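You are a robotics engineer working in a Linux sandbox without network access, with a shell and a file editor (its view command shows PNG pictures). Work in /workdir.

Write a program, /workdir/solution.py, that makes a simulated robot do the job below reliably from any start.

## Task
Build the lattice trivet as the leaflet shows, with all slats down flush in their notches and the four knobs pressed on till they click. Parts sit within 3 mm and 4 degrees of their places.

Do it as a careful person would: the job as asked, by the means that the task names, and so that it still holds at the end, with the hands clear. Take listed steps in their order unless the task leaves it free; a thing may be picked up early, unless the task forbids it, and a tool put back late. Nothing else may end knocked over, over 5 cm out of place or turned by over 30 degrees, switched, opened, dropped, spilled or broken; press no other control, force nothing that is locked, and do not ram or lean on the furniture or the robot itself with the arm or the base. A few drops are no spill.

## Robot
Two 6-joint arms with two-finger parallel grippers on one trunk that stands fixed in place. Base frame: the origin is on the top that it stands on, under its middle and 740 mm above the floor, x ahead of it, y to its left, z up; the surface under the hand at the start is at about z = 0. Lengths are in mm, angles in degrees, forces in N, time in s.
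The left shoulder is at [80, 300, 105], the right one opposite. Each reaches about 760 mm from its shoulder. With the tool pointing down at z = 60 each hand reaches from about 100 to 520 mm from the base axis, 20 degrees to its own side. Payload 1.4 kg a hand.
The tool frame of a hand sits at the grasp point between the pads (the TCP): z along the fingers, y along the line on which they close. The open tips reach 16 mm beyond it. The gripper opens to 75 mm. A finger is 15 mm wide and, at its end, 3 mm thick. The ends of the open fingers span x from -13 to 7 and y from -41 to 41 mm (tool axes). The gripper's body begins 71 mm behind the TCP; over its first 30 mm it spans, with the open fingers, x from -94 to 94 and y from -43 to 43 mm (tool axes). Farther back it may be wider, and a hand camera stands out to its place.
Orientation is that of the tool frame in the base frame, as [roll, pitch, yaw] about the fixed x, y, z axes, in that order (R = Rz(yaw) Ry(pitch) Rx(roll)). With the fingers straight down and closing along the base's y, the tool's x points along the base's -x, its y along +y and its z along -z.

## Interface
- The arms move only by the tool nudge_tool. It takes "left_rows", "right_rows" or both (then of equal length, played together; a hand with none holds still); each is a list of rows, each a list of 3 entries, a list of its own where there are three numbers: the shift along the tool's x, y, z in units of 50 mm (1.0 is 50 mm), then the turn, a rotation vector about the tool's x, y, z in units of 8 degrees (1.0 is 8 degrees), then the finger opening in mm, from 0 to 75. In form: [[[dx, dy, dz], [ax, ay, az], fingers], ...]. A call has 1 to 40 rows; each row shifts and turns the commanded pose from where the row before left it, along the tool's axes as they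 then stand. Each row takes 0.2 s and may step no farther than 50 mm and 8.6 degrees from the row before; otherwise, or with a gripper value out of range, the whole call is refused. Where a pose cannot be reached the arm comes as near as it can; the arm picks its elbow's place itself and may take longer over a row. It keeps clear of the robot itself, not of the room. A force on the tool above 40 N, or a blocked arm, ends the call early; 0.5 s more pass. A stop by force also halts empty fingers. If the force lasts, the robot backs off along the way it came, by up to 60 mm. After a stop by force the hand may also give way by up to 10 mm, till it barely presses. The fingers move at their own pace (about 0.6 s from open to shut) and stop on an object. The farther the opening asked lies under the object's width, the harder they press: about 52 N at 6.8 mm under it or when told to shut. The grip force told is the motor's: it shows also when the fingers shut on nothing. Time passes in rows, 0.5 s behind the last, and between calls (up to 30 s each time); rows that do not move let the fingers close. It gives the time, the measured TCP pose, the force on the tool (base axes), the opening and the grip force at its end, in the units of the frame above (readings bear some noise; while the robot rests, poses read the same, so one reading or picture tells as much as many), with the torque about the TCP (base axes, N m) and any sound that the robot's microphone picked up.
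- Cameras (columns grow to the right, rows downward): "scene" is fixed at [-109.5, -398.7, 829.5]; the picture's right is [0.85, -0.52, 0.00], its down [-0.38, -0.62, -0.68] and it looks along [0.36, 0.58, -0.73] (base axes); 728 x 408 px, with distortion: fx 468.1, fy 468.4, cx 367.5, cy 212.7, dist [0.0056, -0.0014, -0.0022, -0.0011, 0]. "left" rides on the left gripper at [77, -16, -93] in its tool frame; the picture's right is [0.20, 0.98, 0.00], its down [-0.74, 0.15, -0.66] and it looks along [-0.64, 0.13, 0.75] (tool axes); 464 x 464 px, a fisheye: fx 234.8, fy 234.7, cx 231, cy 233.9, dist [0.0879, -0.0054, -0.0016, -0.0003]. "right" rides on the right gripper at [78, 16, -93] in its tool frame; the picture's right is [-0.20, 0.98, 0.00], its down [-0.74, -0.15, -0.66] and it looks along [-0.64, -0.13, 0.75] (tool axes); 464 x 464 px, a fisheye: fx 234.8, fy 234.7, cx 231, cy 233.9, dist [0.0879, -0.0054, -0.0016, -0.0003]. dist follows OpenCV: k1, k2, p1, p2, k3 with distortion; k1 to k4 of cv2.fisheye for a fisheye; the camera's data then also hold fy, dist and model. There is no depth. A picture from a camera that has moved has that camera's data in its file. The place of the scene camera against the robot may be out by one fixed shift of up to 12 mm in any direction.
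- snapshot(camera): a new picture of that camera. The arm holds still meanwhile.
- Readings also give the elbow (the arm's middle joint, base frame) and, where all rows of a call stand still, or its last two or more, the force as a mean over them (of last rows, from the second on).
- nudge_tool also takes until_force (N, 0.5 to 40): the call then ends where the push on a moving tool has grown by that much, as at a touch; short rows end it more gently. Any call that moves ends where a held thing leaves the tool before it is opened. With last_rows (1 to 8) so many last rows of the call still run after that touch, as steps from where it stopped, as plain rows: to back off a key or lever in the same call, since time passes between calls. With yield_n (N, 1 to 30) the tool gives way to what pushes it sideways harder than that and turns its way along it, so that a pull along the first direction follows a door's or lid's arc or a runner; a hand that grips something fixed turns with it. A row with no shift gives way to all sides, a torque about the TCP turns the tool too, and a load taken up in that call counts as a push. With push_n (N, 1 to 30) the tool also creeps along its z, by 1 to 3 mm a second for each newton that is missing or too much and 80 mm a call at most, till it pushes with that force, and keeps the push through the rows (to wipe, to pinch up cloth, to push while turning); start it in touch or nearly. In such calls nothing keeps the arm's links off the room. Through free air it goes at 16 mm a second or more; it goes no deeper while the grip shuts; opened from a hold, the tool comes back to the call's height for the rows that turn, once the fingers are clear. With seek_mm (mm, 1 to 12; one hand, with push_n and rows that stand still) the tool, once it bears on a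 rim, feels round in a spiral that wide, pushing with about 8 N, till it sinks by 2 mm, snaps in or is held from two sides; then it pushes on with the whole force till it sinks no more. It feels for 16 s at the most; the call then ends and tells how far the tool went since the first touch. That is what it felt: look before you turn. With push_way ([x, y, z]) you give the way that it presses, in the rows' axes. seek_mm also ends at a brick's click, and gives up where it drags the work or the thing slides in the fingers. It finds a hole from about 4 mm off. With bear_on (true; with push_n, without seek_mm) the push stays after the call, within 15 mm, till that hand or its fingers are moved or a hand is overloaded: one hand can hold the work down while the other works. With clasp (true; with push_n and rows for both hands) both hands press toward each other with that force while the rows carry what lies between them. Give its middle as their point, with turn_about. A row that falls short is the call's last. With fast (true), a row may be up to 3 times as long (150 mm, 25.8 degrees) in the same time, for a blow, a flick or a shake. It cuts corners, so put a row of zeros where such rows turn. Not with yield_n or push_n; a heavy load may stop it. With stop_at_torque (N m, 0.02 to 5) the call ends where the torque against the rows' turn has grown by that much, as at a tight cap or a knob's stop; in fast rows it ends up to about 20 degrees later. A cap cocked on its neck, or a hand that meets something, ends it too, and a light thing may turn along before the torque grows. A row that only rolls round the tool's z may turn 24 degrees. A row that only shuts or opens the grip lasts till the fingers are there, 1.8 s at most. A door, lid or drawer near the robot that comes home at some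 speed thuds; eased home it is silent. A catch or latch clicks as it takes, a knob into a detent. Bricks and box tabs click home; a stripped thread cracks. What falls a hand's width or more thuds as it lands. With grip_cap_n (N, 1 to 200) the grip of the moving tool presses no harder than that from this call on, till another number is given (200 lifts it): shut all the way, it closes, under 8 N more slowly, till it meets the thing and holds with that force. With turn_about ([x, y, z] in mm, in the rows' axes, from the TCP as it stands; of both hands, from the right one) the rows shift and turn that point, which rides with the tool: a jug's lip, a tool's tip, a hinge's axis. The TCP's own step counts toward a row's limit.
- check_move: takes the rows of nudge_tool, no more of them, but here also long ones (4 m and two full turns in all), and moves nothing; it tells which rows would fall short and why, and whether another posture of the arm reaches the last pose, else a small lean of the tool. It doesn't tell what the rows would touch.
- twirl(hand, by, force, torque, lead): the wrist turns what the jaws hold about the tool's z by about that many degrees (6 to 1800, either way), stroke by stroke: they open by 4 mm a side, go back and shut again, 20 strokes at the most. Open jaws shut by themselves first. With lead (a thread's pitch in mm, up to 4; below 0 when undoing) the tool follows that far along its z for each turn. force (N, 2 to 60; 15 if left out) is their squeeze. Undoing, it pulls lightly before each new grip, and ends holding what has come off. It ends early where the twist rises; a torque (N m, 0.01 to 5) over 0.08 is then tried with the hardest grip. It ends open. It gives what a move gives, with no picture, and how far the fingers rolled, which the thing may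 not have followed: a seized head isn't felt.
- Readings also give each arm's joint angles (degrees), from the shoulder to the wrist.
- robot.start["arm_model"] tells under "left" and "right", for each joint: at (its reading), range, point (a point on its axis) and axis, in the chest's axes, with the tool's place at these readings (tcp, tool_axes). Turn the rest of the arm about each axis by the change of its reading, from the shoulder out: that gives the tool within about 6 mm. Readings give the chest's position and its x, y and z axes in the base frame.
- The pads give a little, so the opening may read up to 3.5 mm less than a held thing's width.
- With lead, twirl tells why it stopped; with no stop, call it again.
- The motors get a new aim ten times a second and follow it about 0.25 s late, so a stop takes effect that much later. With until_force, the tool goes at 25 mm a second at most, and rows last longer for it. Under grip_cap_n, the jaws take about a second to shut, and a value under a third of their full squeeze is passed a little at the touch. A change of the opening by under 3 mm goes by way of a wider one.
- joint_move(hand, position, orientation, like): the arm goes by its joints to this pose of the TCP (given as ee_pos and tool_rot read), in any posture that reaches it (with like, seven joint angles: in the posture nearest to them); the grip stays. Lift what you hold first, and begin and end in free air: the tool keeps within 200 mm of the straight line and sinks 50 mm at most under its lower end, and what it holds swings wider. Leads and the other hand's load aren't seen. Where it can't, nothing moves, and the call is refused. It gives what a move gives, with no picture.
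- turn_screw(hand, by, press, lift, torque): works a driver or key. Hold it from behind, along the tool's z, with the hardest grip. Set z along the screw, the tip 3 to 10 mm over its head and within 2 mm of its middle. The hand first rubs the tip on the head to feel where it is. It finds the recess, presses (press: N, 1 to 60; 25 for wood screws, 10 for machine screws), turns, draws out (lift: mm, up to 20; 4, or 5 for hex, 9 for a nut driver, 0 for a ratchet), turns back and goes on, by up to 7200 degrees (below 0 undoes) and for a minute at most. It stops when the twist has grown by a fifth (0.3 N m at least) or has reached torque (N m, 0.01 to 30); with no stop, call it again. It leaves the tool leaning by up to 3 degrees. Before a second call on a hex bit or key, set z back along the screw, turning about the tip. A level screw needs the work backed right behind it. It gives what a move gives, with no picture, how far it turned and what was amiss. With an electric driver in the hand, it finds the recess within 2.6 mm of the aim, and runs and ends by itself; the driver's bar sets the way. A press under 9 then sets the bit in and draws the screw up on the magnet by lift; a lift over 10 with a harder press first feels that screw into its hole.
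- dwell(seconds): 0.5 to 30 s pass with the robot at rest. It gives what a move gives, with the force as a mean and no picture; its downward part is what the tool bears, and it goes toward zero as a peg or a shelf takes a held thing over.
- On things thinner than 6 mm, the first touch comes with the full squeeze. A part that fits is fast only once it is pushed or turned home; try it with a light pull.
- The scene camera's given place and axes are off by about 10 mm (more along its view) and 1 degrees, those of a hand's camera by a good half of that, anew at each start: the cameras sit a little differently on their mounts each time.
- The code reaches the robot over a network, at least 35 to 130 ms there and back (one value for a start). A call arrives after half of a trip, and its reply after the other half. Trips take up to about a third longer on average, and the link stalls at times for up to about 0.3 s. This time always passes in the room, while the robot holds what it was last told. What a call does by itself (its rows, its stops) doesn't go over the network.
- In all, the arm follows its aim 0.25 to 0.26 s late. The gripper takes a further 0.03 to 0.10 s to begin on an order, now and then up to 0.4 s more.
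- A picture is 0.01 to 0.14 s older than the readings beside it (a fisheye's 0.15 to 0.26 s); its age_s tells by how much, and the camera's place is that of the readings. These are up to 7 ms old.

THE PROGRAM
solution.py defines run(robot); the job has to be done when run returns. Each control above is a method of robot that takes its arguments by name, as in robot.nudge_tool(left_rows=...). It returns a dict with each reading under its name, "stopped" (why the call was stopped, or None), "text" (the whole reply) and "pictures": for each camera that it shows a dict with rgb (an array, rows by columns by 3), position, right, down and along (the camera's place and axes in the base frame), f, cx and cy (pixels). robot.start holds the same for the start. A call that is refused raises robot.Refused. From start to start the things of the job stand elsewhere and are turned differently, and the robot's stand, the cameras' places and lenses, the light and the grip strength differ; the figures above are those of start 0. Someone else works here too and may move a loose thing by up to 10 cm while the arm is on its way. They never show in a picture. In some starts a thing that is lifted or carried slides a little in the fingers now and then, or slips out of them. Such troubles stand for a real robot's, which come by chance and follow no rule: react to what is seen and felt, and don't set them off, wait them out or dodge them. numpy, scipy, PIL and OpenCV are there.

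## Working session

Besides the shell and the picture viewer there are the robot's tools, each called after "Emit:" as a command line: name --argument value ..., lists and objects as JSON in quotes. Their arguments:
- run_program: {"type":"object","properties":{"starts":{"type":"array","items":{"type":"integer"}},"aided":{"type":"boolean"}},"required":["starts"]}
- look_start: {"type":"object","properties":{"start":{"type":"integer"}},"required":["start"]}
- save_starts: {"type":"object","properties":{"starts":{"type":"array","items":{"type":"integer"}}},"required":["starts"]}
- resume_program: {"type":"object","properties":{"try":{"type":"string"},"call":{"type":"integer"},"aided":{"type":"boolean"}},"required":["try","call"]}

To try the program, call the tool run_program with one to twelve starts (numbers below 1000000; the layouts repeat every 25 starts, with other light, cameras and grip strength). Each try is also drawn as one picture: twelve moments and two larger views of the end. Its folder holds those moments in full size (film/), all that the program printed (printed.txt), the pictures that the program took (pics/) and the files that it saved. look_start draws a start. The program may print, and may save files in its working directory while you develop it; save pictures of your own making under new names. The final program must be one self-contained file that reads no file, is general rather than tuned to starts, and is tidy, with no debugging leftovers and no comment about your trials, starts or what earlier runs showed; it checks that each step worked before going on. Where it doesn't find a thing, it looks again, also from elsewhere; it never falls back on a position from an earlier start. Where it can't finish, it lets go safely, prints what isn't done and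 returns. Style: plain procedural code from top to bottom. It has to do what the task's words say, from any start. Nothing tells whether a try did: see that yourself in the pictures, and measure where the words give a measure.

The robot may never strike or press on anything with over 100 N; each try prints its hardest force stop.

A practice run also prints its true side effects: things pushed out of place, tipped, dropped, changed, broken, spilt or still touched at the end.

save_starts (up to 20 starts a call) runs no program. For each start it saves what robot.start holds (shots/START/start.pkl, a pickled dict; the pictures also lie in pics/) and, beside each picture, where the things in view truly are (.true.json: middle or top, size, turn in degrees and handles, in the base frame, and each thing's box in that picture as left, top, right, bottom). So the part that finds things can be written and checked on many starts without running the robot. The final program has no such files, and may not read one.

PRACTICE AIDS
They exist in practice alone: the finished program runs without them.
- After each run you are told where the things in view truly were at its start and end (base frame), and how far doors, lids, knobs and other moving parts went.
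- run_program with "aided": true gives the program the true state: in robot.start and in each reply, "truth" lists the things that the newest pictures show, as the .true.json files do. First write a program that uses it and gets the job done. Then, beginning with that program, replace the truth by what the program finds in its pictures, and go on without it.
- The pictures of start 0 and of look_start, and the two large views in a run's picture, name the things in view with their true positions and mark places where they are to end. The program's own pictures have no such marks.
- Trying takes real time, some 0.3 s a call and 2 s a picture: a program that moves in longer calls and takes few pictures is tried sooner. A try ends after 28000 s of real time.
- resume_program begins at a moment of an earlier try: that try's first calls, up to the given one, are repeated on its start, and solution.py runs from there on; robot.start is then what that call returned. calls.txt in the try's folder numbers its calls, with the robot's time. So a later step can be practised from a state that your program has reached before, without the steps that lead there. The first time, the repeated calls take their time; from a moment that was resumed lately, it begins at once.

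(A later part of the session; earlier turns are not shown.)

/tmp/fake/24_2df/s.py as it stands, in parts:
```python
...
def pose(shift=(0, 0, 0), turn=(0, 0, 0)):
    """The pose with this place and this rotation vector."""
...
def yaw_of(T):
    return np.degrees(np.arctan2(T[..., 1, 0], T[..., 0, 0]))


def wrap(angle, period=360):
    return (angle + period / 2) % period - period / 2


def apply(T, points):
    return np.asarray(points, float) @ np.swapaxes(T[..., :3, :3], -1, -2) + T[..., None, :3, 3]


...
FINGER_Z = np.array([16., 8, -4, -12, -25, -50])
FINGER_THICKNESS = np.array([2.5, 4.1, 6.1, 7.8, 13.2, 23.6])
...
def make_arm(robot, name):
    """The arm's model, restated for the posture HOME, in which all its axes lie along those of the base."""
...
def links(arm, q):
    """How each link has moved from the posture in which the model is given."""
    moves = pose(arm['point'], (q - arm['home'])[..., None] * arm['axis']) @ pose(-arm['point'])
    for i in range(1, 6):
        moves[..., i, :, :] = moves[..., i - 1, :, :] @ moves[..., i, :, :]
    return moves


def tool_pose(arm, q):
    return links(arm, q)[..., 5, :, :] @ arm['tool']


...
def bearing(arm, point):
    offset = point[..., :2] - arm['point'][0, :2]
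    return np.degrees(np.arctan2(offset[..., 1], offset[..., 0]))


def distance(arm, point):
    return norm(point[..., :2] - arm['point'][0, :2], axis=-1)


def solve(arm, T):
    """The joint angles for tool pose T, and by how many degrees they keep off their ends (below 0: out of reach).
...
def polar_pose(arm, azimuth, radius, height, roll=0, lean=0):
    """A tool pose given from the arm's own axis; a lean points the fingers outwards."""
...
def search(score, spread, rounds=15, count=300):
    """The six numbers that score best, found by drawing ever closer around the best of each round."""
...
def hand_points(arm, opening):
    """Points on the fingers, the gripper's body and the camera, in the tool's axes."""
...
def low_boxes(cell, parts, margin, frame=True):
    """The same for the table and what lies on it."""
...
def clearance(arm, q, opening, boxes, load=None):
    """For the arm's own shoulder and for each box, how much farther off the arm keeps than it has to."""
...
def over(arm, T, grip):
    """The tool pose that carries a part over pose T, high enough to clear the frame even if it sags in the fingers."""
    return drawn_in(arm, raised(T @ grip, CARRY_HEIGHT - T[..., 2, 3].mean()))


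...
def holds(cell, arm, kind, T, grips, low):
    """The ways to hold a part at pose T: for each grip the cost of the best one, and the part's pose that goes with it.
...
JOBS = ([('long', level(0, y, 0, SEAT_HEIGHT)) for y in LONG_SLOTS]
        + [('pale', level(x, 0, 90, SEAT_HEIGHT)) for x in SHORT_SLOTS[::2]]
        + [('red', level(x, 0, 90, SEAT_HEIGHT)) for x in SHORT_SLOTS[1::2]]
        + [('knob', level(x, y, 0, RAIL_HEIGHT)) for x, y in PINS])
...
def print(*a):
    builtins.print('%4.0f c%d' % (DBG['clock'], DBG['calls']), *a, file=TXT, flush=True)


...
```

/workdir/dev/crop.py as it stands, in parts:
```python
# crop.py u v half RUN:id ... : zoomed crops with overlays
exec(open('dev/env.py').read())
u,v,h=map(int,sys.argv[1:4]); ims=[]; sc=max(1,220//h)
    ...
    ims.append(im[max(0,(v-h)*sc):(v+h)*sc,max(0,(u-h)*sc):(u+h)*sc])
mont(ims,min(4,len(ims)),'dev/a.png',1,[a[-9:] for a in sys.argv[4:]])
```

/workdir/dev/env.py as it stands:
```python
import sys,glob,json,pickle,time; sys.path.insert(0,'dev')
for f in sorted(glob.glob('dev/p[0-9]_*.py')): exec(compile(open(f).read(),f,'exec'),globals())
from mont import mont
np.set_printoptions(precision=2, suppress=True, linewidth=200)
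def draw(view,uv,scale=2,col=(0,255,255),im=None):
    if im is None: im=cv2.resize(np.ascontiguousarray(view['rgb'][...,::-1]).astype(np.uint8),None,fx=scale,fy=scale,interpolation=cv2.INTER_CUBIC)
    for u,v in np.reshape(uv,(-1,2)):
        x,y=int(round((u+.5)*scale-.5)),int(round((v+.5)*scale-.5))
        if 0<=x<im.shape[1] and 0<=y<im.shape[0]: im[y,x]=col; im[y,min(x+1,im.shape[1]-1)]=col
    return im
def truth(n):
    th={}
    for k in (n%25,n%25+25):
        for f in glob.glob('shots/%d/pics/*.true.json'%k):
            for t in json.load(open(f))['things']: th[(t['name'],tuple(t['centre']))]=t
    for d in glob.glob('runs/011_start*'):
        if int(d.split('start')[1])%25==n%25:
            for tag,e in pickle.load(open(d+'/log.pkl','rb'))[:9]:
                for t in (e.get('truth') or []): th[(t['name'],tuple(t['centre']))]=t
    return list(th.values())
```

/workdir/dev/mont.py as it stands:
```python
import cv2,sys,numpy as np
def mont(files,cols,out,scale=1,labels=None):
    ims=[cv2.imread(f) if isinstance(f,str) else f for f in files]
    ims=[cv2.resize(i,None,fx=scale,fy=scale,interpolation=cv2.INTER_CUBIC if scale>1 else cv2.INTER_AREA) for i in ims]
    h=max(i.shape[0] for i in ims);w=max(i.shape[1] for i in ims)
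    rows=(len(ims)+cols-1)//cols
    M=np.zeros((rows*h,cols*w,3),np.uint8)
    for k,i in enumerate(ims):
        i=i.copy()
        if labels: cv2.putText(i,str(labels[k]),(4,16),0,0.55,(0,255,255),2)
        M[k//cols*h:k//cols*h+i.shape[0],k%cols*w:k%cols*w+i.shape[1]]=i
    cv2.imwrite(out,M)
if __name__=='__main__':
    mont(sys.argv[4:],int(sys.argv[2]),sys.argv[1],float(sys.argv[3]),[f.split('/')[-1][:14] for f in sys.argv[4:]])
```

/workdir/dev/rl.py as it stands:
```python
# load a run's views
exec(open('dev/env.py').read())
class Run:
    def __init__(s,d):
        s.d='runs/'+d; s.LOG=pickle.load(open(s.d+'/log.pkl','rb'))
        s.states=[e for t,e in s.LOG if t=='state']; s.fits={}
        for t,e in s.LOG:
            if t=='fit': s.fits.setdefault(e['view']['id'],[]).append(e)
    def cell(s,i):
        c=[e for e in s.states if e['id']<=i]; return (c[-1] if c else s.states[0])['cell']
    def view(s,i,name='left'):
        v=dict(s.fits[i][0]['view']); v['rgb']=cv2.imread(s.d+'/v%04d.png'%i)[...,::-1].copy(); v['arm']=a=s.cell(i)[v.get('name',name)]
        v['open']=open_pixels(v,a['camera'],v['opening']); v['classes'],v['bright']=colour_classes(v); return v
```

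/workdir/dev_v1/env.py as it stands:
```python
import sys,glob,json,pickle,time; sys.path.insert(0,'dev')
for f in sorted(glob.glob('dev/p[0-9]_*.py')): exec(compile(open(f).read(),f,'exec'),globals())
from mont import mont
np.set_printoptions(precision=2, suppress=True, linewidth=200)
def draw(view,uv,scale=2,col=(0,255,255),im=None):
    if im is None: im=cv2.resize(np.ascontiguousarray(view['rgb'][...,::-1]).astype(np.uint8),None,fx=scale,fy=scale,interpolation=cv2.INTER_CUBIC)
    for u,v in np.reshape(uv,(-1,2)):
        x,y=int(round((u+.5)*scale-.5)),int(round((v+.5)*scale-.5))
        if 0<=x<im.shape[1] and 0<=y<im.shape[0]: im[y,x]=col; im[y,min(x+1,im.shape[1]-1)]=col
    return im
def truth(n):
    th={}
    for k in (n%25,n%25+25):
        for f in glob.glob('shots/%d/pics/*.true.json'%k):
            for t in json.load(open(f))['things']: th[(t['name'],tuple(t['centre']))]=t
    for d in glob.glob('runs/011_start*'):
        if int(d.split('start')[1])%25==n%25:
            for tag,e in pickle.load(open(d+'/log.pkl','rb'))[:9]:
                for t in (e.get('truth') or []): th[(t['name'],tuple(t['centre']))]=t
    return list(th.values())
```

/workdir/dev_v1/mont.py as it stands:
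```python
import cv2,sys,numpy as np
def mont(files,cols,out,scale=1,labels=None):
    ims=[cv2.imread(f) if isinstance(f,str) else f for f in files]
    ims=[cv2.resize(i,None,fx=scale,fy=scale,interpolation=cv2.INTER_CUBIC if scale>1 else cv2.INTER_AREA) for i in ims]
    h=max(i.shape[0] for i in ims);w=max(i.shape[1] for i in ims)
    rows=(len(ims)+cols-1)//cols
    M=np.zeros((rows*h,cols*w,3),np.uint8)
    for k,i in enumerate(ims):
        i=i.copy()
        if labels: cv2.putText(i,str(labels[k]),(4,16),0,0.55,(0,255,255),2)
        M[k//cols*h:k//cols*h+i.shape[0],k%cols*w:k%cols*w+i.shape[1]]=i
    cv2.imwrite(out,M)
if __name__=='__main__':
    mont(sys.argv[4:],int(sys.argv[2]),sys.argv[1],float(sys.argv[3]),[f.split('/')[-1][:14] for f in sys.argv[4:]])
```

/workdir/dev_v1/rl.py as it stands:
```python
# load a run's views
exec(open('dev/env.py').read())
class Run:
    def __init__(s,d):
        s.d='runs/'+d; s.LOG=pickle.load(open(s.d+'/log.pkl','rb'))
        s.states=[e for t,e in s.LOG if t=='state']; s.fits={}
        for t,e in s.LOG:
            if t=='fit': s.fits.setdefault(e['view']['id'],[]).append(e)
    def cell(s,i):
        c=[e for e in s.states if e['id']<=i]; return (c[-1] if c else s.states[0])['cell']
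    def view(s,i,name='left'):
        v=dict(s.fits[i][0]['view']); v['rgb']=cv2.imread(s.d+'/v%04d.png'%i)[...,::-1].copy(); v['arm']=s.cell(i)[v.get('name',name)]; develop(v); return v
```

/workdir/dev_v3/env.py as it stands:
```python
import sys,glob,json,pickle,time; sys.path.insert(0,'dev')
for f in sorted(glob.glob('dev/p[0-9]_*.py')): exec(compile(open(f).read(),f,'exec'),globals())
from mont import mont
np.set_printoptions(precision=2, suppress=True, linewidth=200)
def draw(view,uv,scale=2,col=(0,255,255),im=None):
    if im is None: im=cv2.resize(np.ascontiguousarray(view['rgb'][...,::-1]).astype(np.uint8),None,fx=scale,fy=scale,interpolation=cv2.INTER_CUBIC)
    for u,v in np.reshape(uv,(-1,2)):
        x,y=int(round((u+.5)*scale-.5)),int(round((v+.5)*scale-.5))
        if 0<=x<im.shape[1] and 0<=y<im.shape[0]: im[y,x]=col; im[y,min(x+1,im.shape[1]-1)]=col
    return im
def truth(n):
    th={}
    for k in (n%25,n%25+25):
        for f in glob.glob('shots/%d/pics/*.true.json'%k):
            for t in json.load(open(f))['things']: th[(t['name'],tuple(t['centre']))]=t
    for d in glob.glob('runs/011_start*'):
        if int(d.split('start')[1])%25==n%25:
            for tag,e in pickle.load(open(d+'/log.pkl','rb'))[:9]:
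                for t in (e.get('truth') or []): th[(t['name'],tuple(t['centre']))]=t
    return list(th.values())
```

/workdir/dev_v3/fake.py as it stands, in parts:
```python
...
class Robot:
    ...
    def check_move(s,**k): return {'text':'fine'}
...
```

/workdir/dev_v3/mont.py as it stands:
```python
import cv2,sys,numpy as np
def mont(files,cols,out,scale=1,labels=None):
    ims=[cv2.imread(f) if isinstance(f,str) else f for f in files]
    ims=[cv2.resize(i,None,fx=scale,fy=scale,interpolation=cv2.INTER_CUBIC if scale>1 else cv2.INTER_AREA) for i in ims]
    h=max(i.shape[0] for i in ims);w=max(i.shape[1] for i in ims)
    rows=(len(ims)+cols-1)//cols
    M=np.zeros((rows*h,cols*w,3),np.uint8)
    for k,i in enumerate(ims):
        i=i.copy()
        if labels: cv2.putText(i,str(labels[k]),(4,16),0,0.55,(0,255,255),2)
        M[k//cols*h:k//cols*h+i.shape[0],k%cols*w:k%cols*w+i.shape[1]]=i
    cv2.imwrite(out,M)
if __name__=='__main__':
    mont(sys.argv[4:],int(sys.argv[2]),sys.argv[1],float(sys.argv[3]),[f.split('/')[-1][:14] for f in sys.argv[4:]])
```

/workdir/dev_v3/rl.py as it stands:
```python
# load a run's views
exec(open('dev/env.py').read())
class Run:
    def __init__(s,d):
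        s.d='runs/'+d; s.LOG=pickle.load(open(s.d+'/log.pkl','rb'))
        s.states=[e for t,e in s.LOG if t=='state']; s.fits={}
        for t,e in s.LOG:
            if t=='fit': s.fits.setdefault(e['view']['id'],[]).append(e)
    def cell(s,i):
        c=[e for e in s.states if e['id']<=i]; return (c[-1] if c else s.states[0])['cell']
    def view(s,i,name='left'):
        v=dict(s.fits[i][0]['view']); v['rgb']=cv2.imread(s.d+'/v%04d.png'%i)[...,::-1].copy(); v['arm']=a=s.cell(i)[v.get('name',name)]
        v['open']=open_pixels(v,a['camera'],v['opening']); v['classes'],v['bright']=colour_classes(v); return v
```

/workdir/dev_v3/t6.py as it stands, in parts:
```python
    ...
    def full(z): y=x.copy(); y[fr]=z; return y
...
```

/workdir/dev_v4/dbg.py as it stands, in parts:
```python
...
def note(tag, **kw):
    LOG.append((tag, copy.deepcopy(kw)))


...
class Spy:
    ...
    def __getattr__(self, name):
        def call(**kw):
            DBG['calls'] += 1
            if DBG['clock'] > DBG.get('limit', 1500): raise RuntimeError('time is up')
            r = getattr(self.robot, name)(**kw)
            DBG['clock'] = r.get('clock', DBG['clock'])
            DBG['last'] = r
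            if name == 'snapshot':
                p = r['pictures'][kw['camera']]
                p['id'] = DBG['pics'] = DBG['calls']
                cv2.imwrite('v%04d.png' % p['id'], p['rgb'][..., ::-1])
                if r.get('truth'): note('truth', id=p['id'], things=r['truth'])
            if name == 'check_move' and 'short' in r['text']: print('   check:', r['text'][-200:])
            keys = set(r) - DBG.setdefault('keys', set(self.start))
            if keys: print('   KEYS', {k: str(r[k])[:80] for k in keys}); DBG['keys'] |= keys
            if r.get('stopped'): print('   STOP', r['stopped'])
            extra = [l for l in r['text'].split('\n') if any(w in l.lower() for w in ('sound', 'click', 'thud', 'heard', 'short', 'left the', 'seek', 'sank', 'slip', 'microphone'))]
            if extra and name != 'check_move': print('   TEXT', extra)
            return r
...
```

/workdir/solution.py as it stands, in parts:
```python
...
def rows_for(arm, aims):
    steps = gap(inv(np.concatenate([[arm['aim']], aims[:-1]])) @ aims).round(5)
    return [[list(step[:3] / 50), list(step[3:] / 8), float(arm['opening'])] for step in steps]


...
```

```bash
cd /workdir; export OMP_NUM_THREADS=1 OPENBLAS_NUM_THREADS=1; cat > /tmp/a1.py <<'E'
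exec(open('dev/rl.py').read())
import re
out=pickle.load(open('runs/012_start0/log.pkl','rb'))[0][1]['out']
class Rb: start=pickle.load(open('shots/0/start.pkl','rb'))
L=make_arm(Rb,'left')
print(L['point'],L['axis'],L['range'],L['tool'])
R=[250,250]+list(range(240,30,-6))
line=''
for g,z,roll,lean,t in out:
    m=re.search(r'\(row (\d+): ([^;]*);',t)
    k=int(m.group(1))-1 if m else None
    q,sp=solve(L,polar_pose(L,0,R[k],z,roll)@pose(turn=[0,lean,0]))
    line+=' %3d %-5s c%4.0f |'%(R[k],m.group(2)[-4:],clearance(L,q,30,[])[0])
    if lean==30: print('z',z,'roll %4d'%roll,line); line=''
for run,i in (('018_start28',368),('018_start28',441),('018_start32',360)):
    r=Run(run); c=r.cell(i); arm=c['left']; place=JOBS[11][1]; grip=inv(arm['load']['pose'])
    (cost,),(T,)=holds(c,arm,'knob',c['frame']@place,grip[None],low_boxes(c,[],1,False))
    for P in (over(arm,T,grip),T@grip):
        q,sp=solve(arm,P); print(run,'cost %.0f'%cost,'r %.0f z %.0f roll %.0f'%(distance(arm,P[:3,3]),P[2,3],wrap(yaw_of(P)+180-bearing(arm,P[:3,3]))),q,'sp %.0f'%sp,clearance(arm,q,20,[]))
E
python3 /tmp/a1.py
```

```text
[[ 60.1  300.1   64.  ]
 [ 80.1  300.1  104.9 ]
 [ 80.08 300.1  368.9 ]
 [325.11 300.1  428.93]
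 [399.06 300.1  468.41]
 [434.41 300.1  428.93]] [[ 0.  0. -1.]
 [-0.  1. -0.]
 [-0.  1. -0.]
 [-0.  1. -0.]
 [ 0.  0.  1.]
 [-1. -0.  0.]] [[-148.  173.]
 [ -88.  118.]
 [   2.  175.]
 [ -88.   88.]
 [   2.  178.]
 [-118.  118.]] [[  0.     0.     1.   565.39]
 [  0.     1.     0.   300.1 ]
 [ -1.     0.     0.   384.85]
 [  0.     0.     0.     1.  ]]
z 22 roll    0  198 body  c  11 | 186 body  c  12 | 156 body  c   3 | 126 body  c   1 |  96 body  c   4 |
z 22 roll   30  114 body  c  -3 | 114 body  c  10 |  84 body  c   8 |  78 body  c   4 |  66 body  c  -9 |
z 22 roll   60  132 body  c  18 | 126 body  c  18 | 114 body  c  21 |  96 body  c  16 |  72 body  c  -2 |
z 22 roll   90  126 body  c  25 | 126 body  c  29 | 126 body  c  26 | 120 body  c  21 | 114 body  c  19 |
z 22 roll  115  240 der)  c 126 | 138 body  c  26 | 138 body  c  27 | 138 body  c  25 | 138 body  c  25 |
z 22 roll  -60  126 body  c  12 | 126 body  c  18 | 114 body  c  21 |  96 body  c  15 | 102 body  c  17 |
z 22 roll  -90  126 body  c  25 | 126 body  c  29 | 120 body  c  20 | 120 body  c  21 | 108 body  c  14 |
z 22 roll -115  240 der)  c 126 | 138 body  c  26 | 138 body  c  27 | 138 body  c  25 | 144 body  c  30 |
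z 50 roll    0  204 body  c  17 | 180 body  c   6 | 144 body  c  -9 | 114 body  c   1 |  90 body  c   3 |
z 50 roll   30  114 body  c  -3 |  96 body  c  -3 |  78 body  c   3 |  66 body  c  -5 |  66 body  c  -9 |
z 50 roll   60  132 body  c  18 | 126 body  c  18 | 114 body  c  21 | 102 body  c  21 |  90 body  c  14 |
z 50 roll   90  126 body  c  29 | 126 body  c  29 | 126 body  c  26 | 120 body  c  21 | 120 body  c  25 |
z 50 roll  115  240 der)  c 126 | 132 body  c  22 | 138 body  c  27 | 138 body  c  25 | 138 body  c  25 |
z 50 roll  -60  138 body  c  23 | 126 body  c  18 | 114 body  c  21 | 102 body  c  17 |  84 body  c   7 |
z 50 roll  -90  126 body  c  29 | 126 body  c  29 | 126 body  c  26 | 120 body  c  21 | 114 body  c  19 |
z 50 roll -115  240 der)  c 126 | 132 body  c  22 | 138 body  c  27 | 138 body  c  25 | 144 body  c  30 |
z 75 roll    0  204 body  c  17 | 168 body  c  -6 | 126 body  c  -6 |  96 body  c  13 | 240 der)  c 155 |
z 75 roll   30  102 body  c   5 |  90 body  c   1 |  78 body  c   3 |  72 body  c   0 |  72 body  c  -3 |
z 75 roll   60  126 body  c  15 | 120 body  c  16 | 108 body  c  15 | 102 body  c  21 |  96 body  c  19 |
z 75 roll   90  114 body  c  17 | 120 body  c  23 | 120 body  c  20 | 114 body  c  15 | 114 body  c  19 |
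z 75 roll  115  240 der)  c 130 | 120 body  c  13 | 132 body  c  22 | 138 body  c  26 | 138 body  c  25 |
z 75 roll  -60  132 body  c  20 | 120 body  c  16 | 108 body  c  15 | 102 body  c  21 |  96 body  c  19 |
z 75 roll  -90  114 body  c  17 | 120 body  c  23 | 114 body  c  14 | 114 body  c  15 | 114 body  c  19 |
z 75 roll -115  240 der)  c 130 | 120 body  c  13 | 132 body  c  22 | 138 body  c  26 | 138 body  c  25 |
018_start28 cost 25 r 87 z 89 roll 36 [-35.43 -28.69 135.19  78.39  88.04  21.08] sp 10 [15.47]
018_start28 cost 25 r 87 z 49 roll 36 [-35.43 -27.26 143.65  68.5   88.04  21.08] sp 20 [13.87]
018_start28 cost 40 r 87 z 90 roll 36 [-35.35 -28.46 134.89  78.6   88.16  21.26] sp 9 [15.93]
018_start28 cost 40 r 87 z 50 roll 36 [-35.35 -27.05 143.35  68.72  88.16  21.26] sp 19 [14.35]
018_start32 cost 32 r 76 z 89 roll 26 [-21.41 -36.42 137.41  78.48  90.34  16.91] sp 10 [4.3]
018_start32 cost 32 r 76 z 49 roll 26 [-21.41 -36.05 146.37  69.15  90.34  16.91] sp 19 [4.3]
```

```bash
cd /workdir; export OMP_NUM_THREADS=1 OPENBLAS_NUM_THREADS=1; cp -r dev dev_v5 2>/dev/null; cat dev/build.py; cat > dev/x_scan2.py <<'E'
def main(robot):
    L = make_arm(robot, 'left'); out = []; L['opening'] = 38
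    rng = np.random.default_rng(int(abs(robot.start['left_ee_pos'][0] * 1000 + robot.start['right_ee_pos'][2] * 77)))

    def at(r, z, roll, lean, tilt):
        return polar_pose(L, 0, r, z, roll) @ pose(turn=[tilt, lean, 0])
    while len(out) < 420:
        mode = rng.random()
        z, lean, tilt = rng.uniform(15, 100), rng.uniform(-15, 20), rng.normal(0, 1)
        if mode < .3:
            roll = rng.uniform(-100, 100)
            P = [at(r, z, roll, lean, tilt) for r in np.linspace(215, 60, 38)]
        else:
            r, q6 = rng.uniform(62, 135), rng.uniform(15, 27)
            def roll_at(r): return q6 + np.degrees(np.arcsin(44.5 * np.sin(np.radians(q6)) / r))
            P = [at(x, z, roll_at(x), lean, tilt) for x in np.linspace(200, r, 12)]
            d = rng.normal(size=4) * [12, 20, 25, 5]
            if abs(d[2]) < 12: d[1] = np.sign(d[1]) * 40
            P += [at(max(r + d[0] * t, 50), np.clip(z + d[1] * t, 12, 125), roll_at(r) + d[2] * t, lean + d[3] * t, tilt) for t in np.linspace(0, 1.3, 27)[1:]]
        P = np.array([polar_pose(L, 0, 280, 110), at(240, 100, wrap(yaw_of(P[0]) + 180) / 2, 0, 0)] + P)
        q, spare = solve(L, P)
        n = np.argmax(np.r_[spare < 1, True])
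        if n < 8: continue
        out.append((q[:n], robot.check_move(left_rows=rows_for(L, P[:n]))['text']))
    note('scan', out=out)
E
sed -i "s/if name == 'check_move' and 'short' in r\['text'\]: print/if name == 'check_move' and 'short' in r['text'] and not DBG.get('quiet'): print/" dev/dbg.py; echo "DBG['quiet']=1" >> dev/x_scan2.py; python3 dev/build.py x_scan2.py; tail -n 5 solution.py
```

```text
import sys,glob
parts=[open(f).read().strip('\n') for f in sorted(glob.glob('dev/p[0-9]_*.py'))]
if len(sys.argv)>1:
    parts+=[open('dev/dbg.py').read()]+[open('dev/'+f).read() for f in sys.argv[1:]]
open('solution.py','w').write('\n\n\n'.join(parts)+'\n')
        if n < 8: continue
        out.append((q[:n], robot.check_move(left_rows=rows_for(L, P[:n]))['text']))
    note('scan', out=out)
DBG['quiet']=1
```

Emit:
run_program --starts '[0,1,2,3]' --aided true

```text
start 0: the program ran to its end; ended at 65 s after 420 calls; force stops 0; side effects: none; picture: runs/019_start0/film.png
truly, at the start (base frame, mm): trivet frame middle [246.0, 233.0, 18.0], turned -95.0 degrees; long slat middle [111.0, 503.0, 10.0], turned -90.0 degrees; long slat middle [175.0, 542.0, 10.0], turned -104.0 degrees; long slat middle [259.0, 546.0, 10.0], turned -80.0 degrees; long slat middle [313.0, 512.0, 10.0], turned -90.0 degrees; short slat middle [238.0, -76.0, 10.0], turned -3.0 degrees; short slat middle [272.0, 66.0, 10.0], turned 6.0 degrees; short slat middle [272.0, 12.0, 10.0], turned -1.0 degrees; short slat middle [272.0, -138.0, 10.0], turned -4.0 degrees; short slat middle [258.0, -28.0, 10.0], turned -5.0 degrees; corner knob middle [435.0, 531.0, 11.0], turned 125.0 degrees; corner knob middle [434.0, 429.0, 11.0], turned 57.0 degrees; corner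 knob middle [359.0, 482.0, 11.0], turned 67.0 degrees; corner knob middle [349.0, 429.0, 11.0], turned 111.0 degrees; tall glass middle [618.0, -279.0, 75.0], turned -70.0 degrees; leaflet middle [548.0, 110.0, 133.0], turned -80.0 degrees
truly, at the end (base frame, mm): trivet frame middle [246.0, 233.0, 18.0], turned -95.0 degrees; long slat middle [111.0, 503.0, 10.0], turned -90.0 degrees; long slat middle [175.0, 542.0, 10.0], turned -104.0 degrees; long slat middle [259.0, 546.0, 10.0], turned -80.0 degrees; long slat middle [313.0, 512.0, 10.0], turned -90.0 degrees; short slat middle [238.0, -76.0, 10.0], turned -3.0 degrees; short slat middle [272.0, 66.0, 10.0], turned 6.0 degrees; short slat middle [272.0, 12.0, 10.0], turned -1.0 degrees; short slat middle [272.0, -138.0, 10.0], turned -4.0 degrees; short slat middle [258.0, -28.0, 10.0], turned -5.0 degrees; corner knob middle [435.0, 531.0, 11.0], turned 125.0 degrees; corner knob middle [434.0, 429.0, 11.0], turned 57.0 degrees; corner knob middle [359.0, 482.0, 11.0], turned 67.0 degrees; corner knob middle [349.0, 429.0, 11.0], turned 111.0 degrees; tall glass middle [618.0, -279.0, 75.0], turned -70.0 degrees; leaflet middle [548.0, 110.0, 133.0], turned -80.0 degrees

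start 1: the program ran to its end; ended at 36 s after 420 calls; force stops 0; side effects: none; picture: runs/019_start1/film.png
truly, at the start (base frame, mm): trivet frame middle [322.0, 195.0, 18.0], turned -137.0 degrees; long slat middle [394.0, 498.0, 10.0], turned -157.0 degrees; long slat middle [508.0, 470.0, 10.0], turned -126.0 degrees; long slat middle [530.0, 378.0, 10.0], turned -132.0 degrees; long slat middle [600.0, 384.0, 10.0], turned -131.0 degrees; short slat middle [108.0, 6.0, 10.0], turned -43.0 degrees; short slat middle [219.0, 68.0, 10.0], turned -48.0 degrees; short slat middle [208.0, 34.0, 10.0], turned -45.0 degrees; short slat middle [170.0, -158.0, 10.0], turned -40.0 degrees; short slat middle [214.0, -39.0, 10.0], turned -52.0 degrees; corner knob middle [712.0, 337.0, 11.0], turned 34.0 degrees; corner knob middle [613.0, 330.0, 11.0], turned 47.0 degrees; corner knob middle [583.0, 291.0, 11.0], turned 44.0 degrees; corner knob middle [548.0, 235.0, 11.0], turned 52.0 degrees; art brush middle [258.0, -416.0, 125.0], turned -20.0 degrees; art brush middle [261.0, -429.0, 126.0], turned -17.0 degrees
truly, at the end (base frame, mm): trivet frame middle [322.0, 195.0, 18.0], turned -137.0 degrees; long slat middle [394.0, 498.0, 10.0], turned -157.0 degrees; long slat middle [508.0, 470.0, 10.0], turned -126.0 degrees; long slat middle [530.0, 378.0, 10.0], turned -132.0 degrees; long slat middle [600.0, 384.0, 10.0], turned -131.0 degrees; short slat middle [108.0, 6.0, 10.0], turned -43.0 degrees; short slat middle [219.0, 68.0, 10.0], turned -48.0 degrees; short slat middle [208.0, 34.0, 10.0], turned -45.0 degrees; short slat middle [170.0, -158.0, 10.0], turned -40.0 degrees; short slat middle [214.0, -39.0, 10.0],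 turned -52.0 degrees; corner knob middle [712.0, 337.0, 11.0], turned 34.0 degrees; corner knob middle [613.0, 330.0, 11.0], turned 47.0 degrees; corner knob middle [583.0, 291.0, 11.0], turned 44.0 degrees; corner knob middle [548.0, 235.0, 11.0], turned 52.0 degrees; art brush middle [258.0, -416.0, 125.0], turned -20.0 degrees; art brush middle [261.0, -429.0, 126.0], turned -17.0 degrees

start 2: the program ran to its end; ended at 36 s after 420 calls; force stops 0; side effects: none; picture: runs/019_start2/film.png
truly, at the start (base frame, mm): trivet frame middle [344.0, 180.0, 18.0], turned -132.0 degrees; long slat middle [398.0, 487.0, 10.0], turned -134.0 degrees; long slat middle [481.0, 457.0, 10.0], turned -121.0 degrees; long slat middle [521.0, 406.0, 10.0], turned -137.0 degrees; long slat middle [583.0, 384.0, 10.0], turned -137.0 degrees; short slat middle [140.0, -15.0, 10.0], turned -39.0 degrees; short slat middle [243.0, 56.0, 10.0], turned -43.0 degrees; short slat middle [212.0, 16.0, 10.0], turned -41.0 degrees; short slat middle [129.0, -105.0, 10.0], turned -60.0 degrees; short slat middle [177.0, 3.0, 10.0], turned -45.0 degrees; corner knob middle [683.0, 353.0, 11.0], turned 28.0 degrees; corner knob middle [672.0, 302.0, 11.0], turned 52.0 degrees; corner knob middle [612.0, 300.0, 11.0], turned 62.0 degrees; corner knob middle [528.0, 231.0, 11.0], turned 35.0 degrees; art brush middle [258.0, -416.0, 125.0], turned -20.0 degrees; art brush middle [261.0, -429.0, 126.0], turned -17.0 degrees
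truly, at the end (base frame, mm): trivet frame middle [344.0, 180.0, 18.0], turned -132.0 degrees; long slat middle [398.0, 487.0, 10.0], turned -134.0 degrees; long slat middle [481.0, 457.0, 10.0], turned -121.0 degrees; long slat middle [521.0, 406.0, 10.0], turned -137.0 degrees; long slat middle [583.0, 384.0, 10.0], turned -137.0 degrees; short slat middle [140.0, -15.0, 10.0], turned -39.0 degrees; short slat middle [243.0, 56.0, 10.0], turned -43.0 degrees; short slat middle [212.0, 16.0, 10.0], turned -41.0 degrees; short slat middle [129.0, -105.0, 10.0], turned -60.0 degrees; short slat middle [177.0, 3.0, 10.0], turned -45.0 degrees; corner knob middle [683.0, 353.0, 11.0], turned 28.0 degrees; corner knob middle [672.0, 302.0, 11.0], turned 52.0 degrees; corner knob middle [612.0, 300.0, 11.0], turned 62.0 degrees; corner knob middle [528.0, 231.0, 11.0], turned 35.0 degrees; art brush middle [258.0, -416.0, 125.0], turned -20.0 degrees; art brush middle [261.0, -429.0, 126.0], turned -17.0 degrees

start 3: the program ran to its end; ended at 31 s after 420 calls; force stops 0; side effects: none; picture: runs/019_start3/film.png
truly, at the start (base frame, mm): trivet frame middle [235.0, 223.0, 18.0], turned -87.0 degrees; long slat middle [140.0, 540.0, 10.0], turned -66.0 degrees; long slat middle [230.0, 521.0, 10.0], turned -85.0 degrees; long slat middle [278.0, 521.0, 10.0], turned -87.0 degrees; long slat middle [407.0, 467.0, 10.0], turned -86.0 degrees; short slat middle [241.0, -68.0, 10.0], turned 8.0 degrees; short slat middle [266.0, 54.0, 10.0], turned 1.0 degrees; short slat middle [256.0, 10.0, 10.0], turned 0.0 degrees; short slat middle [153.0, -129.0, 10.0], turned -1.0 degrees; short slat middle [280.0, -23.0, 10.0], turned -1.0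 degrees; corner knob middle [449.0, 514.0, 11.0], turned 80.0 degrees; corner knob middle [332.0, 520.0, 11.0], turned 90.0 degrees; corner knob middle [454.0, 460.0, 11.0], turned 120.0 degrees; corner knob middle [359.0, 454.0, 11.0], turned 107.0 degrees; tall glass middle [618.0, -279.0, 75.0], turned -70.0 degrees; art brush middle [627.0, -261.0, 125.0], turned 25.0 degrees
truly, at the end (base frame, mm): trivet frame middle [235.0, 223.0, 18.0], turned -87.0 degrees; long slat middle [140.0, 540.0, 10.0], turned -66.0 degrees; long slat middle [230.0, 521.0, 10.0], turned -85.0 degrees; long slat middle [278.0, 521.0, 10.0], turned -87.0 degrees; long slat middle [407.0, 467.0, 10.0], turned -86.0 degrees; short slat middle [241.0, -68.0, 10.0], turned 8.0 degrees; short slat middle [266.0, 54.0, 10.0], turned 1.0 degrees; short slat middle [256.0, 10.0, 10.0], turned 0.0 degrees; short slat middle [153.0, -129.0, 10.0], turned -1.0 degrees; short slat middle [280.0, -23.0, 10.0], turned -1.0 degrees; corner knob middle [449.0, 514.0, 11.0], turned 80.0 degrees; corner knob middle [332.0, 520.0, 11.0], turned 90.0 degrees; corner knob middle [454.0, 460.0, 11.0], turned 120.0 degrees; corner knob middle [359.0, 454.0, 11.0], turned 107.0 degrees; tall glass middle [618.0, -279.0, 75.0], turned -70.0 degrees; art brush middle [627.0, -261.0, 125.0], turned 25.0 degrees
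```

```bash
cd /workdir; export OMP_NUM_THREADS=1 OPENBLAS_NUM_THREADS=1; cat > /tmp/a2.py <<'E'
exec(open('dev/env.py').read())
import re,collections
class Rb: start=pickle.load(open('shots/0/start.pkl','rb'))
L=make_arm(Rb,'left')
free,hit,last=[],[],[]; why=collections.Counter()
for s in range(4):
    for tag,e in pickle.load(open('runs/019_start%d/log.pkl'%s,'rb')):
        if tag!='scan': continue
        for q,t in e['out']:
            m=re.search(r'\(row (\d+): ([^;]*);',t)
            why[m.group(2) if m else 'free']+=1
            k=int(m.group(1))-1 if m else len(q)
            free+=list(q[2:k])
            if m and 'body' in m.group(2): hit.append(q[k]); last.append(q[k-1])
print(why); free,hit,last=map(np.array,(free,hit,last)); pickle.dump((free,hit,last),open('/tmp/scan.pkl','wb'))
im=np.full((3*330,1000,3),255,np.uint8)
def put(q,col,rad):
    P=tool_pose(L,q); w=apply(P,[[-44.5,0,-100]])[:,0]; r=distance(L,w)
    for qq,rr,z in zip(q,r,P[:,2,3]):
        k=0 if z<42 else 1 if z<72 else 2
        cv2.circle(im,(int(500+qq[5]*5.5),int(k*330+329-(rr-80)*1.8)),rad,col,-1)
put(free,(150,220,150),1); put(hit,(0,0,255),2)
for k in range(3):
    for rr in range(100,260,20): cv2.putText(im,str(rr),(0,int(k*330+329-(rr-80)*1.8)),0,.4,(0,0,0))
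    for a in range(-80,90,10): cv2.putText(im,str(a),(int(500+a*5.5)-6,k*330+325),0,.4,(0,0,0))
cv2.imwrite('dev/a.png',im)
E
python3 /tmp/a2.py
```

```text
Counter({"the arm would meet the robot's body": 1316, 'free': 364})
```

View /workdir/dev/a.png

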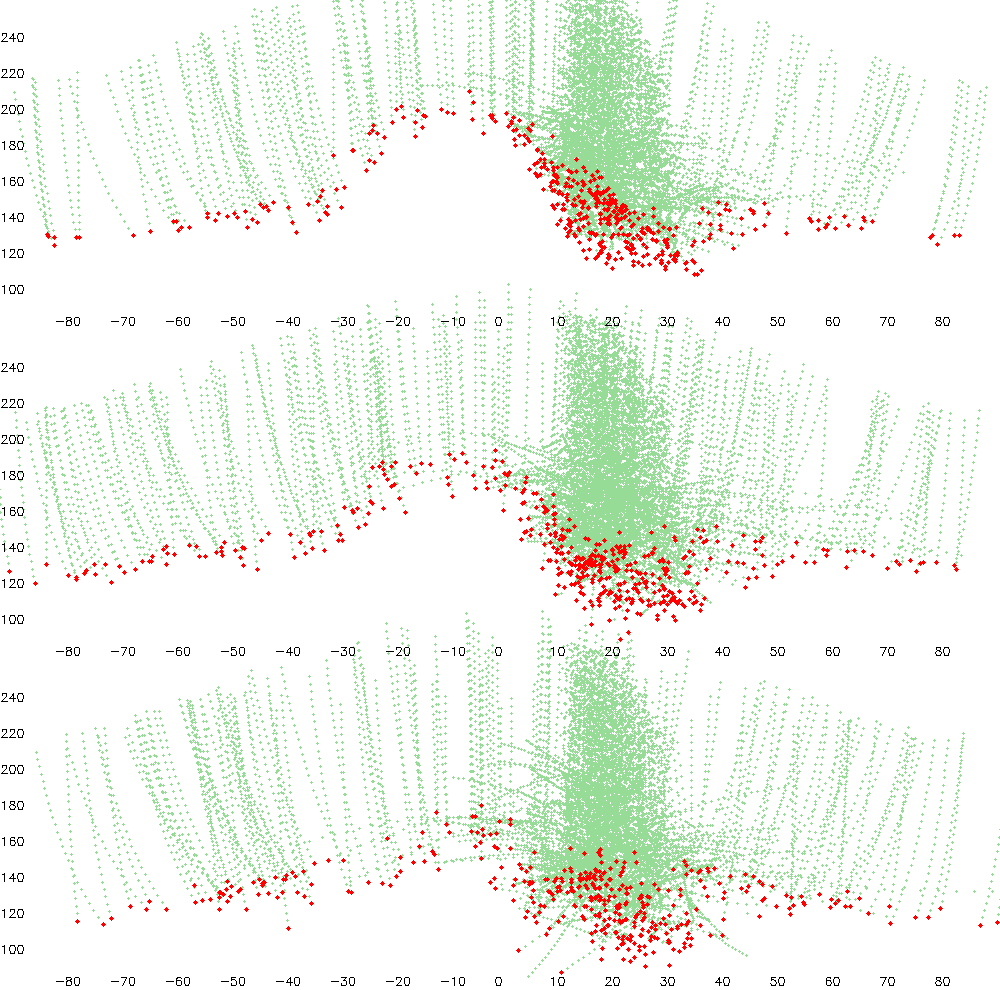

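```bash
cd /workdir; export OMP_NUM_THREADS=1 OPENBLAS_NUM_THREADS=1; cat > /tmp/a3.py <<'E'
exec(open('dev/env.py').read())
class Rb: start=pickle.load(open('shots/0/start.pkl','rb'))
L=make_arm(Rb,'left')
free,hit,last=pickle.load(open('/tmp/scan.pkl','rb'))
rng=np.random.default_rng(int(sys.argv[1]))
P=tool_pose(L,free); near=distance(L,P[:,:3,3])<170
fr=np.vstack([last,free[near][rng.choice(near.sum(),2500,replace=False)]])
def frames(q):
    m=links(L,q); tool=m[:,5]@L['tool']
    return [inv(m[:,0]@pose(L['point'][0]*[1,1,0]))@tool, inv(m[:,1]@pose(L['point'][1]))@tool]
F,H=frames(fr),frames(hit)
def seg(p,a,b):
    d=b-a; t=(((p-a)@d)/(d@d+1e-9)).clip(0,1); return norm(p-a-t[...,None]*d,axis=-1)
def dists(x,fs):
    pts=x[:4*NS].reshape(NS,4); obs=x[4*NS:].reshape(-1,7); out=[]
    for o,k in zip(obs,KIND):
        out.append(seg(apply(fs[k],pts[:,:3]),o[:3],o[3:6])-o[6]-pts[:,3])
    return np.concatenate(out,1)
def res(x):
    return np.r_[(-dists(x,F).min(1)).clip(0),dists(x,H).min(1).clip(0),(x-x0)*.01]
KIND=[0,0,1]
best=None
for trial in range(3):
    pts=[[77,-16,-93,20],[60,-10,-115,15],[-44,80,-110,15],[-44,-80,-110,15],[-10,40,-80,10],[-10,-40,-80,10],[0,20,0,8],[0,-20,0,8],[-44,0,-170,30]]
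    NS=len(pts)
    x0=np.r_[np.ravel(pts),0,0,0,0,0,60,40, 20,-20,105,20,20,105,32, 0,0,30,0,0,260,22].astype(float)
    x0=x0+rng.normal(size=len(x0))*5
    s=least_squares(res,x0,loss='soft_l1',f_scale=1.5,max_nfev=40)
    a,b=dists(s.x,F).min(1),dists(s.x,H).min(1)
    print('cost %.0f'%s.cost,'free<-2: %d'%(a<-2).sum(),'hit>2: %d'%(b>2).sum(),'max %.1f'%b.max(),flush=True)
    if best is None or s.cost<best.cost: best=s
x=best.x; print(x[:4*NS].reshape(-1,4).round(0)); print(x[4*NS:].reshape(-1,7).round(0))
print(np.bincount(dists(x,H).argmin(1),minlength=3*NS).reshape(3,NS))
pickle.dump(x,open('/tmp/fit%s.pkl'%sys.argv[1],'wb'))
E
(timeout 500 python3 /tmp/a3.py 1 > /tmp/o1.txt &  timeout 500 python3 /tmp/a3.py 2 > /tmp/o2.txt; wait); cat /tmp/o1.txt /tmp/o2.txt
```

```text
cost 405 free<-2: 42 hit>2: 43 max 5.9
cost 490 free<-2: 57 hit>2: 58 max 6.2
cost 534 free<-2: 59 hit>2: 70 max 10.5
[[  78.  -16. -118.   23.]
 [  58.  -14. -116.   25.]
 [ -51.   77. -118.    1.]
 [ -58.  -92. -129.   13.]
 [  -7.   51.  -59.   16.]
 [  -4.  -41.  -61.   22.]
 [  -3.   41.  -11.   12.]
 [   3.  -40.  -24.    9.]
 [ -43.   10. -167.   39.]]
[[  3.  21.  -4.   4.  32.  67.  45.]
 [ 27.  -0.  94.  27.   2. 109.  38.]
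 [ 23.   5.  33. -23.   5. 259.  25.]]
[[  0   0   0   0   4   0  12   0   0]
 [ 32 153   0   0 378 104 276  35   0]
 [246  72   1   1   1   1   0   0   0]]
cost 440 free<-2: 43 hit>2: 42 max 7.2
cost 531 free<-2: 54 hit>2: 68 max 10.8
cost 550 free<-2: 59 hit>2: 63 max 10.0
[[  76.  -16. -116.   19.]
 [  58.  -14. -117.   21.]
 [ -42.   73. -121.   -2.]
 [ -45.  -75. -113.   -1.]
 [  -6.   52.  -61.   11.]
 [ -13.  -30.  -88.    7.]
 [  -2.   42.  -14.    7.]
 [  -7.  -33.  -62.   25.]
 [ -48.    6. -169.   34.]]
[[  9.   0.  -6.  -1.  -7.  56.  36.]
 [ 26.   2. 108.  25.  -0.  91.  43.]
 [ 29.   4.  21. -18.   5. 259.  27.]]
[[  0   0   0   0   0   0   0   0   0]
 [ 27 137   0   1 351   0 299 104   0]
 [235 101   2   0  19   0   1  39   0]]
```

```bash
cd /workdir; export OMP_NUM_THREADS=1 OPENBLAS_NUM_THREADS=1; cat > /tmp/a4.py <<'E'
src=open('/tmp/a3.py').read(); exec(src[:src.index('KIND=[0,0,1]')].replace('int(sys.argv[1])','0'))
KIND=[0,0,1]; NS=9; x=pickle.load(open('/tmp/fit1.pkl','rb'))
for q in ([-35.43,-28.69,135.19,78.39,88.04,21.08],[-35.43,-27.26,143.65,68.5,88.04,21.08],[-21.41,-36.42,137.41,78.48,90.34,16.91],[-21.41,-36.05,146.37,69.15,90.34,16.91]):
    d=dists(x,frames(np.array([q])))[0].reshape(3,NS); print(d.min(0).round(0),d.argmin(0))
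for d in sorted(glob.glob('runs/01[678]_start*')):
    LOG=pickle.load(open(d+'/log.pkl','rb')); worst=None
    for t,e in LOG:
        if t=='move' and e['arm']=='left':
            D=dists(x,frames(e['path'])); m=D.min(1); k=m.argmin()
            if worst is None or m[k]<worst[0]: worst=(m[k],e['id'],e['path'][k],D[k].reshape(3,NS).min(0))
    if worst and worst[0]<6: print(d,'%.0f'%worst[0],worst[1],worst[2].round(0),worst[3].round(0))
E
python3 /tmp/a4.py
```

```text
[ 32.  30.  98. 154.  14.  48.  -2.  47.  88.] [2 2 2 1 1 1 1 1 2]
[ 20.  14.  84. 137.   3.  40.  10.  48.  63.] [2 2 1 1 1 1 1 1 2]
[ 17.  16.  98. 139.  12.  32.  -3.  31.  80.] [2 2 2 1 1 1 1 1 2]
[  7.  -0.  80. 119.  -1.  23.   5.  33.  52.] [2 2 1 1 1 1 0 1 2]
runs/017_start14 2 334 [ -2. -31. 140.  72.  87.  23.] [ 29.  24.  87. 146.   2.  45.   2.  50.  72.]
runs/017_start35 1 385 [ 33. -31. 141.  71.  87.  24.] [ 29.  23.  85. 145.   1.  46.   4.  52.  70.]
runs/018_start28 -1 446 [-35. -28. 135.  79.  88.  21.] [ 33.  31.  99. 155.  15.  49.  -1.  47.  89.]
```

```bash
cd /workdir; export OMP_NUM_THREADS=1 OPENBLAS_NUM_THREADS=1; cat > /tmp/a5.py <<'E'
src=open('/tmp/a3.py').read(); exec(src[:src.index('KIND=[0,0,1]')])
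def bx(p,c,h):
    b=abs(p-c)-abs(h); return norm(b.clip(0),axis=-1)+b.max(-1).clip(None,0)
MODE=sys.argv[2]
def dists(x,fs):
    fing=np.vstack([np.column_stack([0*FINGER_Z+7,s*(37.5+FINGER_THICKNESS),FINGER_Z]) for s in (-1,1)])
    if MODE=='pts':
        pts=np.vstack([fing,hand_points(L,75)[48:]]); rad=0*pts[:,0]
    else:
        pts=np.array([[x[0],x[1],x[2]],[x[3],x[1],x[2]],[x[5],x[6],x[7]],[x[5],-x[6],x[7]],[x[9],x[10],x[11]],[x[9],-x[10],x[11]]]); rad=x[[4,4,8,8,12,12]]
    o=x[13:]
    return np.concatenate([bx(apply(fs[0],pts),[o[0],0,o[1]],o[2:5])-o[5]-rad,
                           bx(apply(fs[1],pts),[o[6],0,130],[o[7],o[8],130])-o[9]-rad],1)
def res(x):
    return np.r_[(-dists(x,F).min(1)).clip(0),dists(x,H).min(1).clip(0),(x-x0)*.01]
for trial in range(3):
    x0=np.r_[78,-16,-118,58,23,-7,48,-60,17,-3,41,-11,10, 24,70,5,5,40,35, 10,5,5,22].astype(float); x0=x0+rng.normal(size=len(x0))*4
    s=least_squares(res,x0,loss='soft_l1',f_scale=1.5,max_nfev=40)
    a,b=dists(s.x,F).min(1),dists(s.x,H).min(1)
    print(MODE,'cost %.0f'%s.cost,'free<-2: %d'%(a<-2).sum(),'min %.1f'%a.min(),'hit>2: %d'%(b>2).sum(),'max %.1f'%b.max(),s.x[:13].round(0),s.x[13:].round(0),flush=True)
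E
(timeout 500 python3 /tmp/a5.py 1 pts > /tmp/o1.txt &  timeout 500 python3 /tmp/a5.py 2 sph > /tmp/o2.txt; wait); cat /tmp/o1.txt /tmp/o2.txt
```

```text
Traceback (most recent call last):
  File "/tmp/a5.py", line 18, in <module>
    s=least_squares(res,x0,loss='soft_l1',f_scale=1.5,max_nfev=40)
  File "/tmp/a5.py", line 15, in res
    return np.r_[(-dists(x,F).min(1)).clip(0),dists(x,H).min(1).clip(0),(x-x0)*.01]
                   ~~~~~^^^^^
  File "/tmp/a5.py", line 13, in dists
    bx(apply(fs[1],pts),[o[6],0,130],[o[7],o[8],130])-o[9]-rad],1)
    ~~^^^^^^^^^^^^^^^^^^^^^^^^^^^^^^^^^^^^^^^^^^^^^^^
  File "/tmp/a5.py", line 3, in bx
    b=abs(p-c)-abs(h); return norm(b.clip(0),axis=-1)+b.max(-1).clip(None,0)
               ~~~^^^
TypeError: bad operand type for abs(): 'list'
Traceback (most recent call last):
  File "/tmp/a5.py", line 18, in <module>
    s=least_squares(res,x0,loss='soft_l1',f_scale=1.5,max_nfev=40)
  File "/tmp/a5.py", line 15, in res
    return np.r_[(-dists(x,F).min(1)).clip(0),dists(x,H).min(1).clip(0),(x-x0)*.01]
                   ~~~~~^^^^^
  File "/tmp/a5.py", line 13, in dists
    bx(apply(fs[1],pts),[o[6],0,130],[o[7],o[8],130])-o[9]-rad],1)
    ~~^^^^^^^^^^^^^^^^^^^^^^^^^^^^^^^^^^^^^^^^^^^^^^^
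  File "/tmp/a5.py", line 3, in bx
    b=abs(p-c)-abs(h); return norm(b.clip(0),axis=-1)+b.max(-1).clip(None,0)
               ~~~^^^
TypeError: bad operand type for abs(): 'list'
```

```bash
cd /workdir; export OMP_NUM_THREADS=1 OPENBLAS_NUM_THREADS=1; sed -i 's/abs(p-c)-abs(h)/abs(p-c)-np.abs(h)/' /tmp/a5.py
(timeout 500 python3 /tmp/a5.py 1 pts > /tmp/o1.txt 2>&1 &  timeout 500 python3 /tmp/a5.py 2 sph > /tmp/o2.txt 2>&1; wait); tail -n 5 /tmp/o1.txt /tmp/o2.txt
```

```text
==> /tmp/o1.txt <==
pts cost 2054 free<-2: 213 min -10.8 hit>2: 213 max 11.9 [  84.  -14. -120.   56.   25.   -5.   58.  -53.   12.   -2.   36.  -18.   13.] [ 24.  94.  17.  14.  11.  22.  28.  24.  44. -19.]
pts cost 2055 free<-2: 212 min -10.8 hit>2: 215 max 11.9 [  77.  -17. -126.   53.   25.  -10.   50.  -55.   16.   -2.   49.   -8.   17.] [ 25.  94.  17.  14.  11.  23.  28.  19.  38. -13.]
pts cost 2054 free<-2: 212 min -10.8 hit>2: 213 max 11.9 [  82.  -16. -118.   58.   23.    3.   42.  -59.   22.   -0.   40.   -4.    6.] [ 23.  94. -18. -14.  11.  22.  28.  24.  44. -19.]

==> /tmp/o2.txt <==
sph cost 1498 free<-2: 163 min -10.5 hit>2: 146 max 13.1 [  77.  -20. -128.   53.   29.   -3.   52.  -63.   17.   -3.   40.  -23.   15.] [15. 71.  3. -0. 44. 42. 11.  7.  3. 20.]
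sph cost 1491 free<-2: 166 min -11.1 hit>2: 134 max 12.2 [  74.  -20. -128.   61.   31.   -3.   51.  -60.   17.   -3.   41.  -20.   14.] [23. 80. -0.  0. 35. 38. 10.  5. -0. 23.]
sph cost 835 free<-2: 96 min -6.6 hit>2: 100 max 10.6 [  71.  -19. -144.   56.   29.   -4.   51.  -70.   16.   -4.   37.  -30.   16.] [11. 79. -0.  2. 45. 46. 19.  8.  0. 23.]
```

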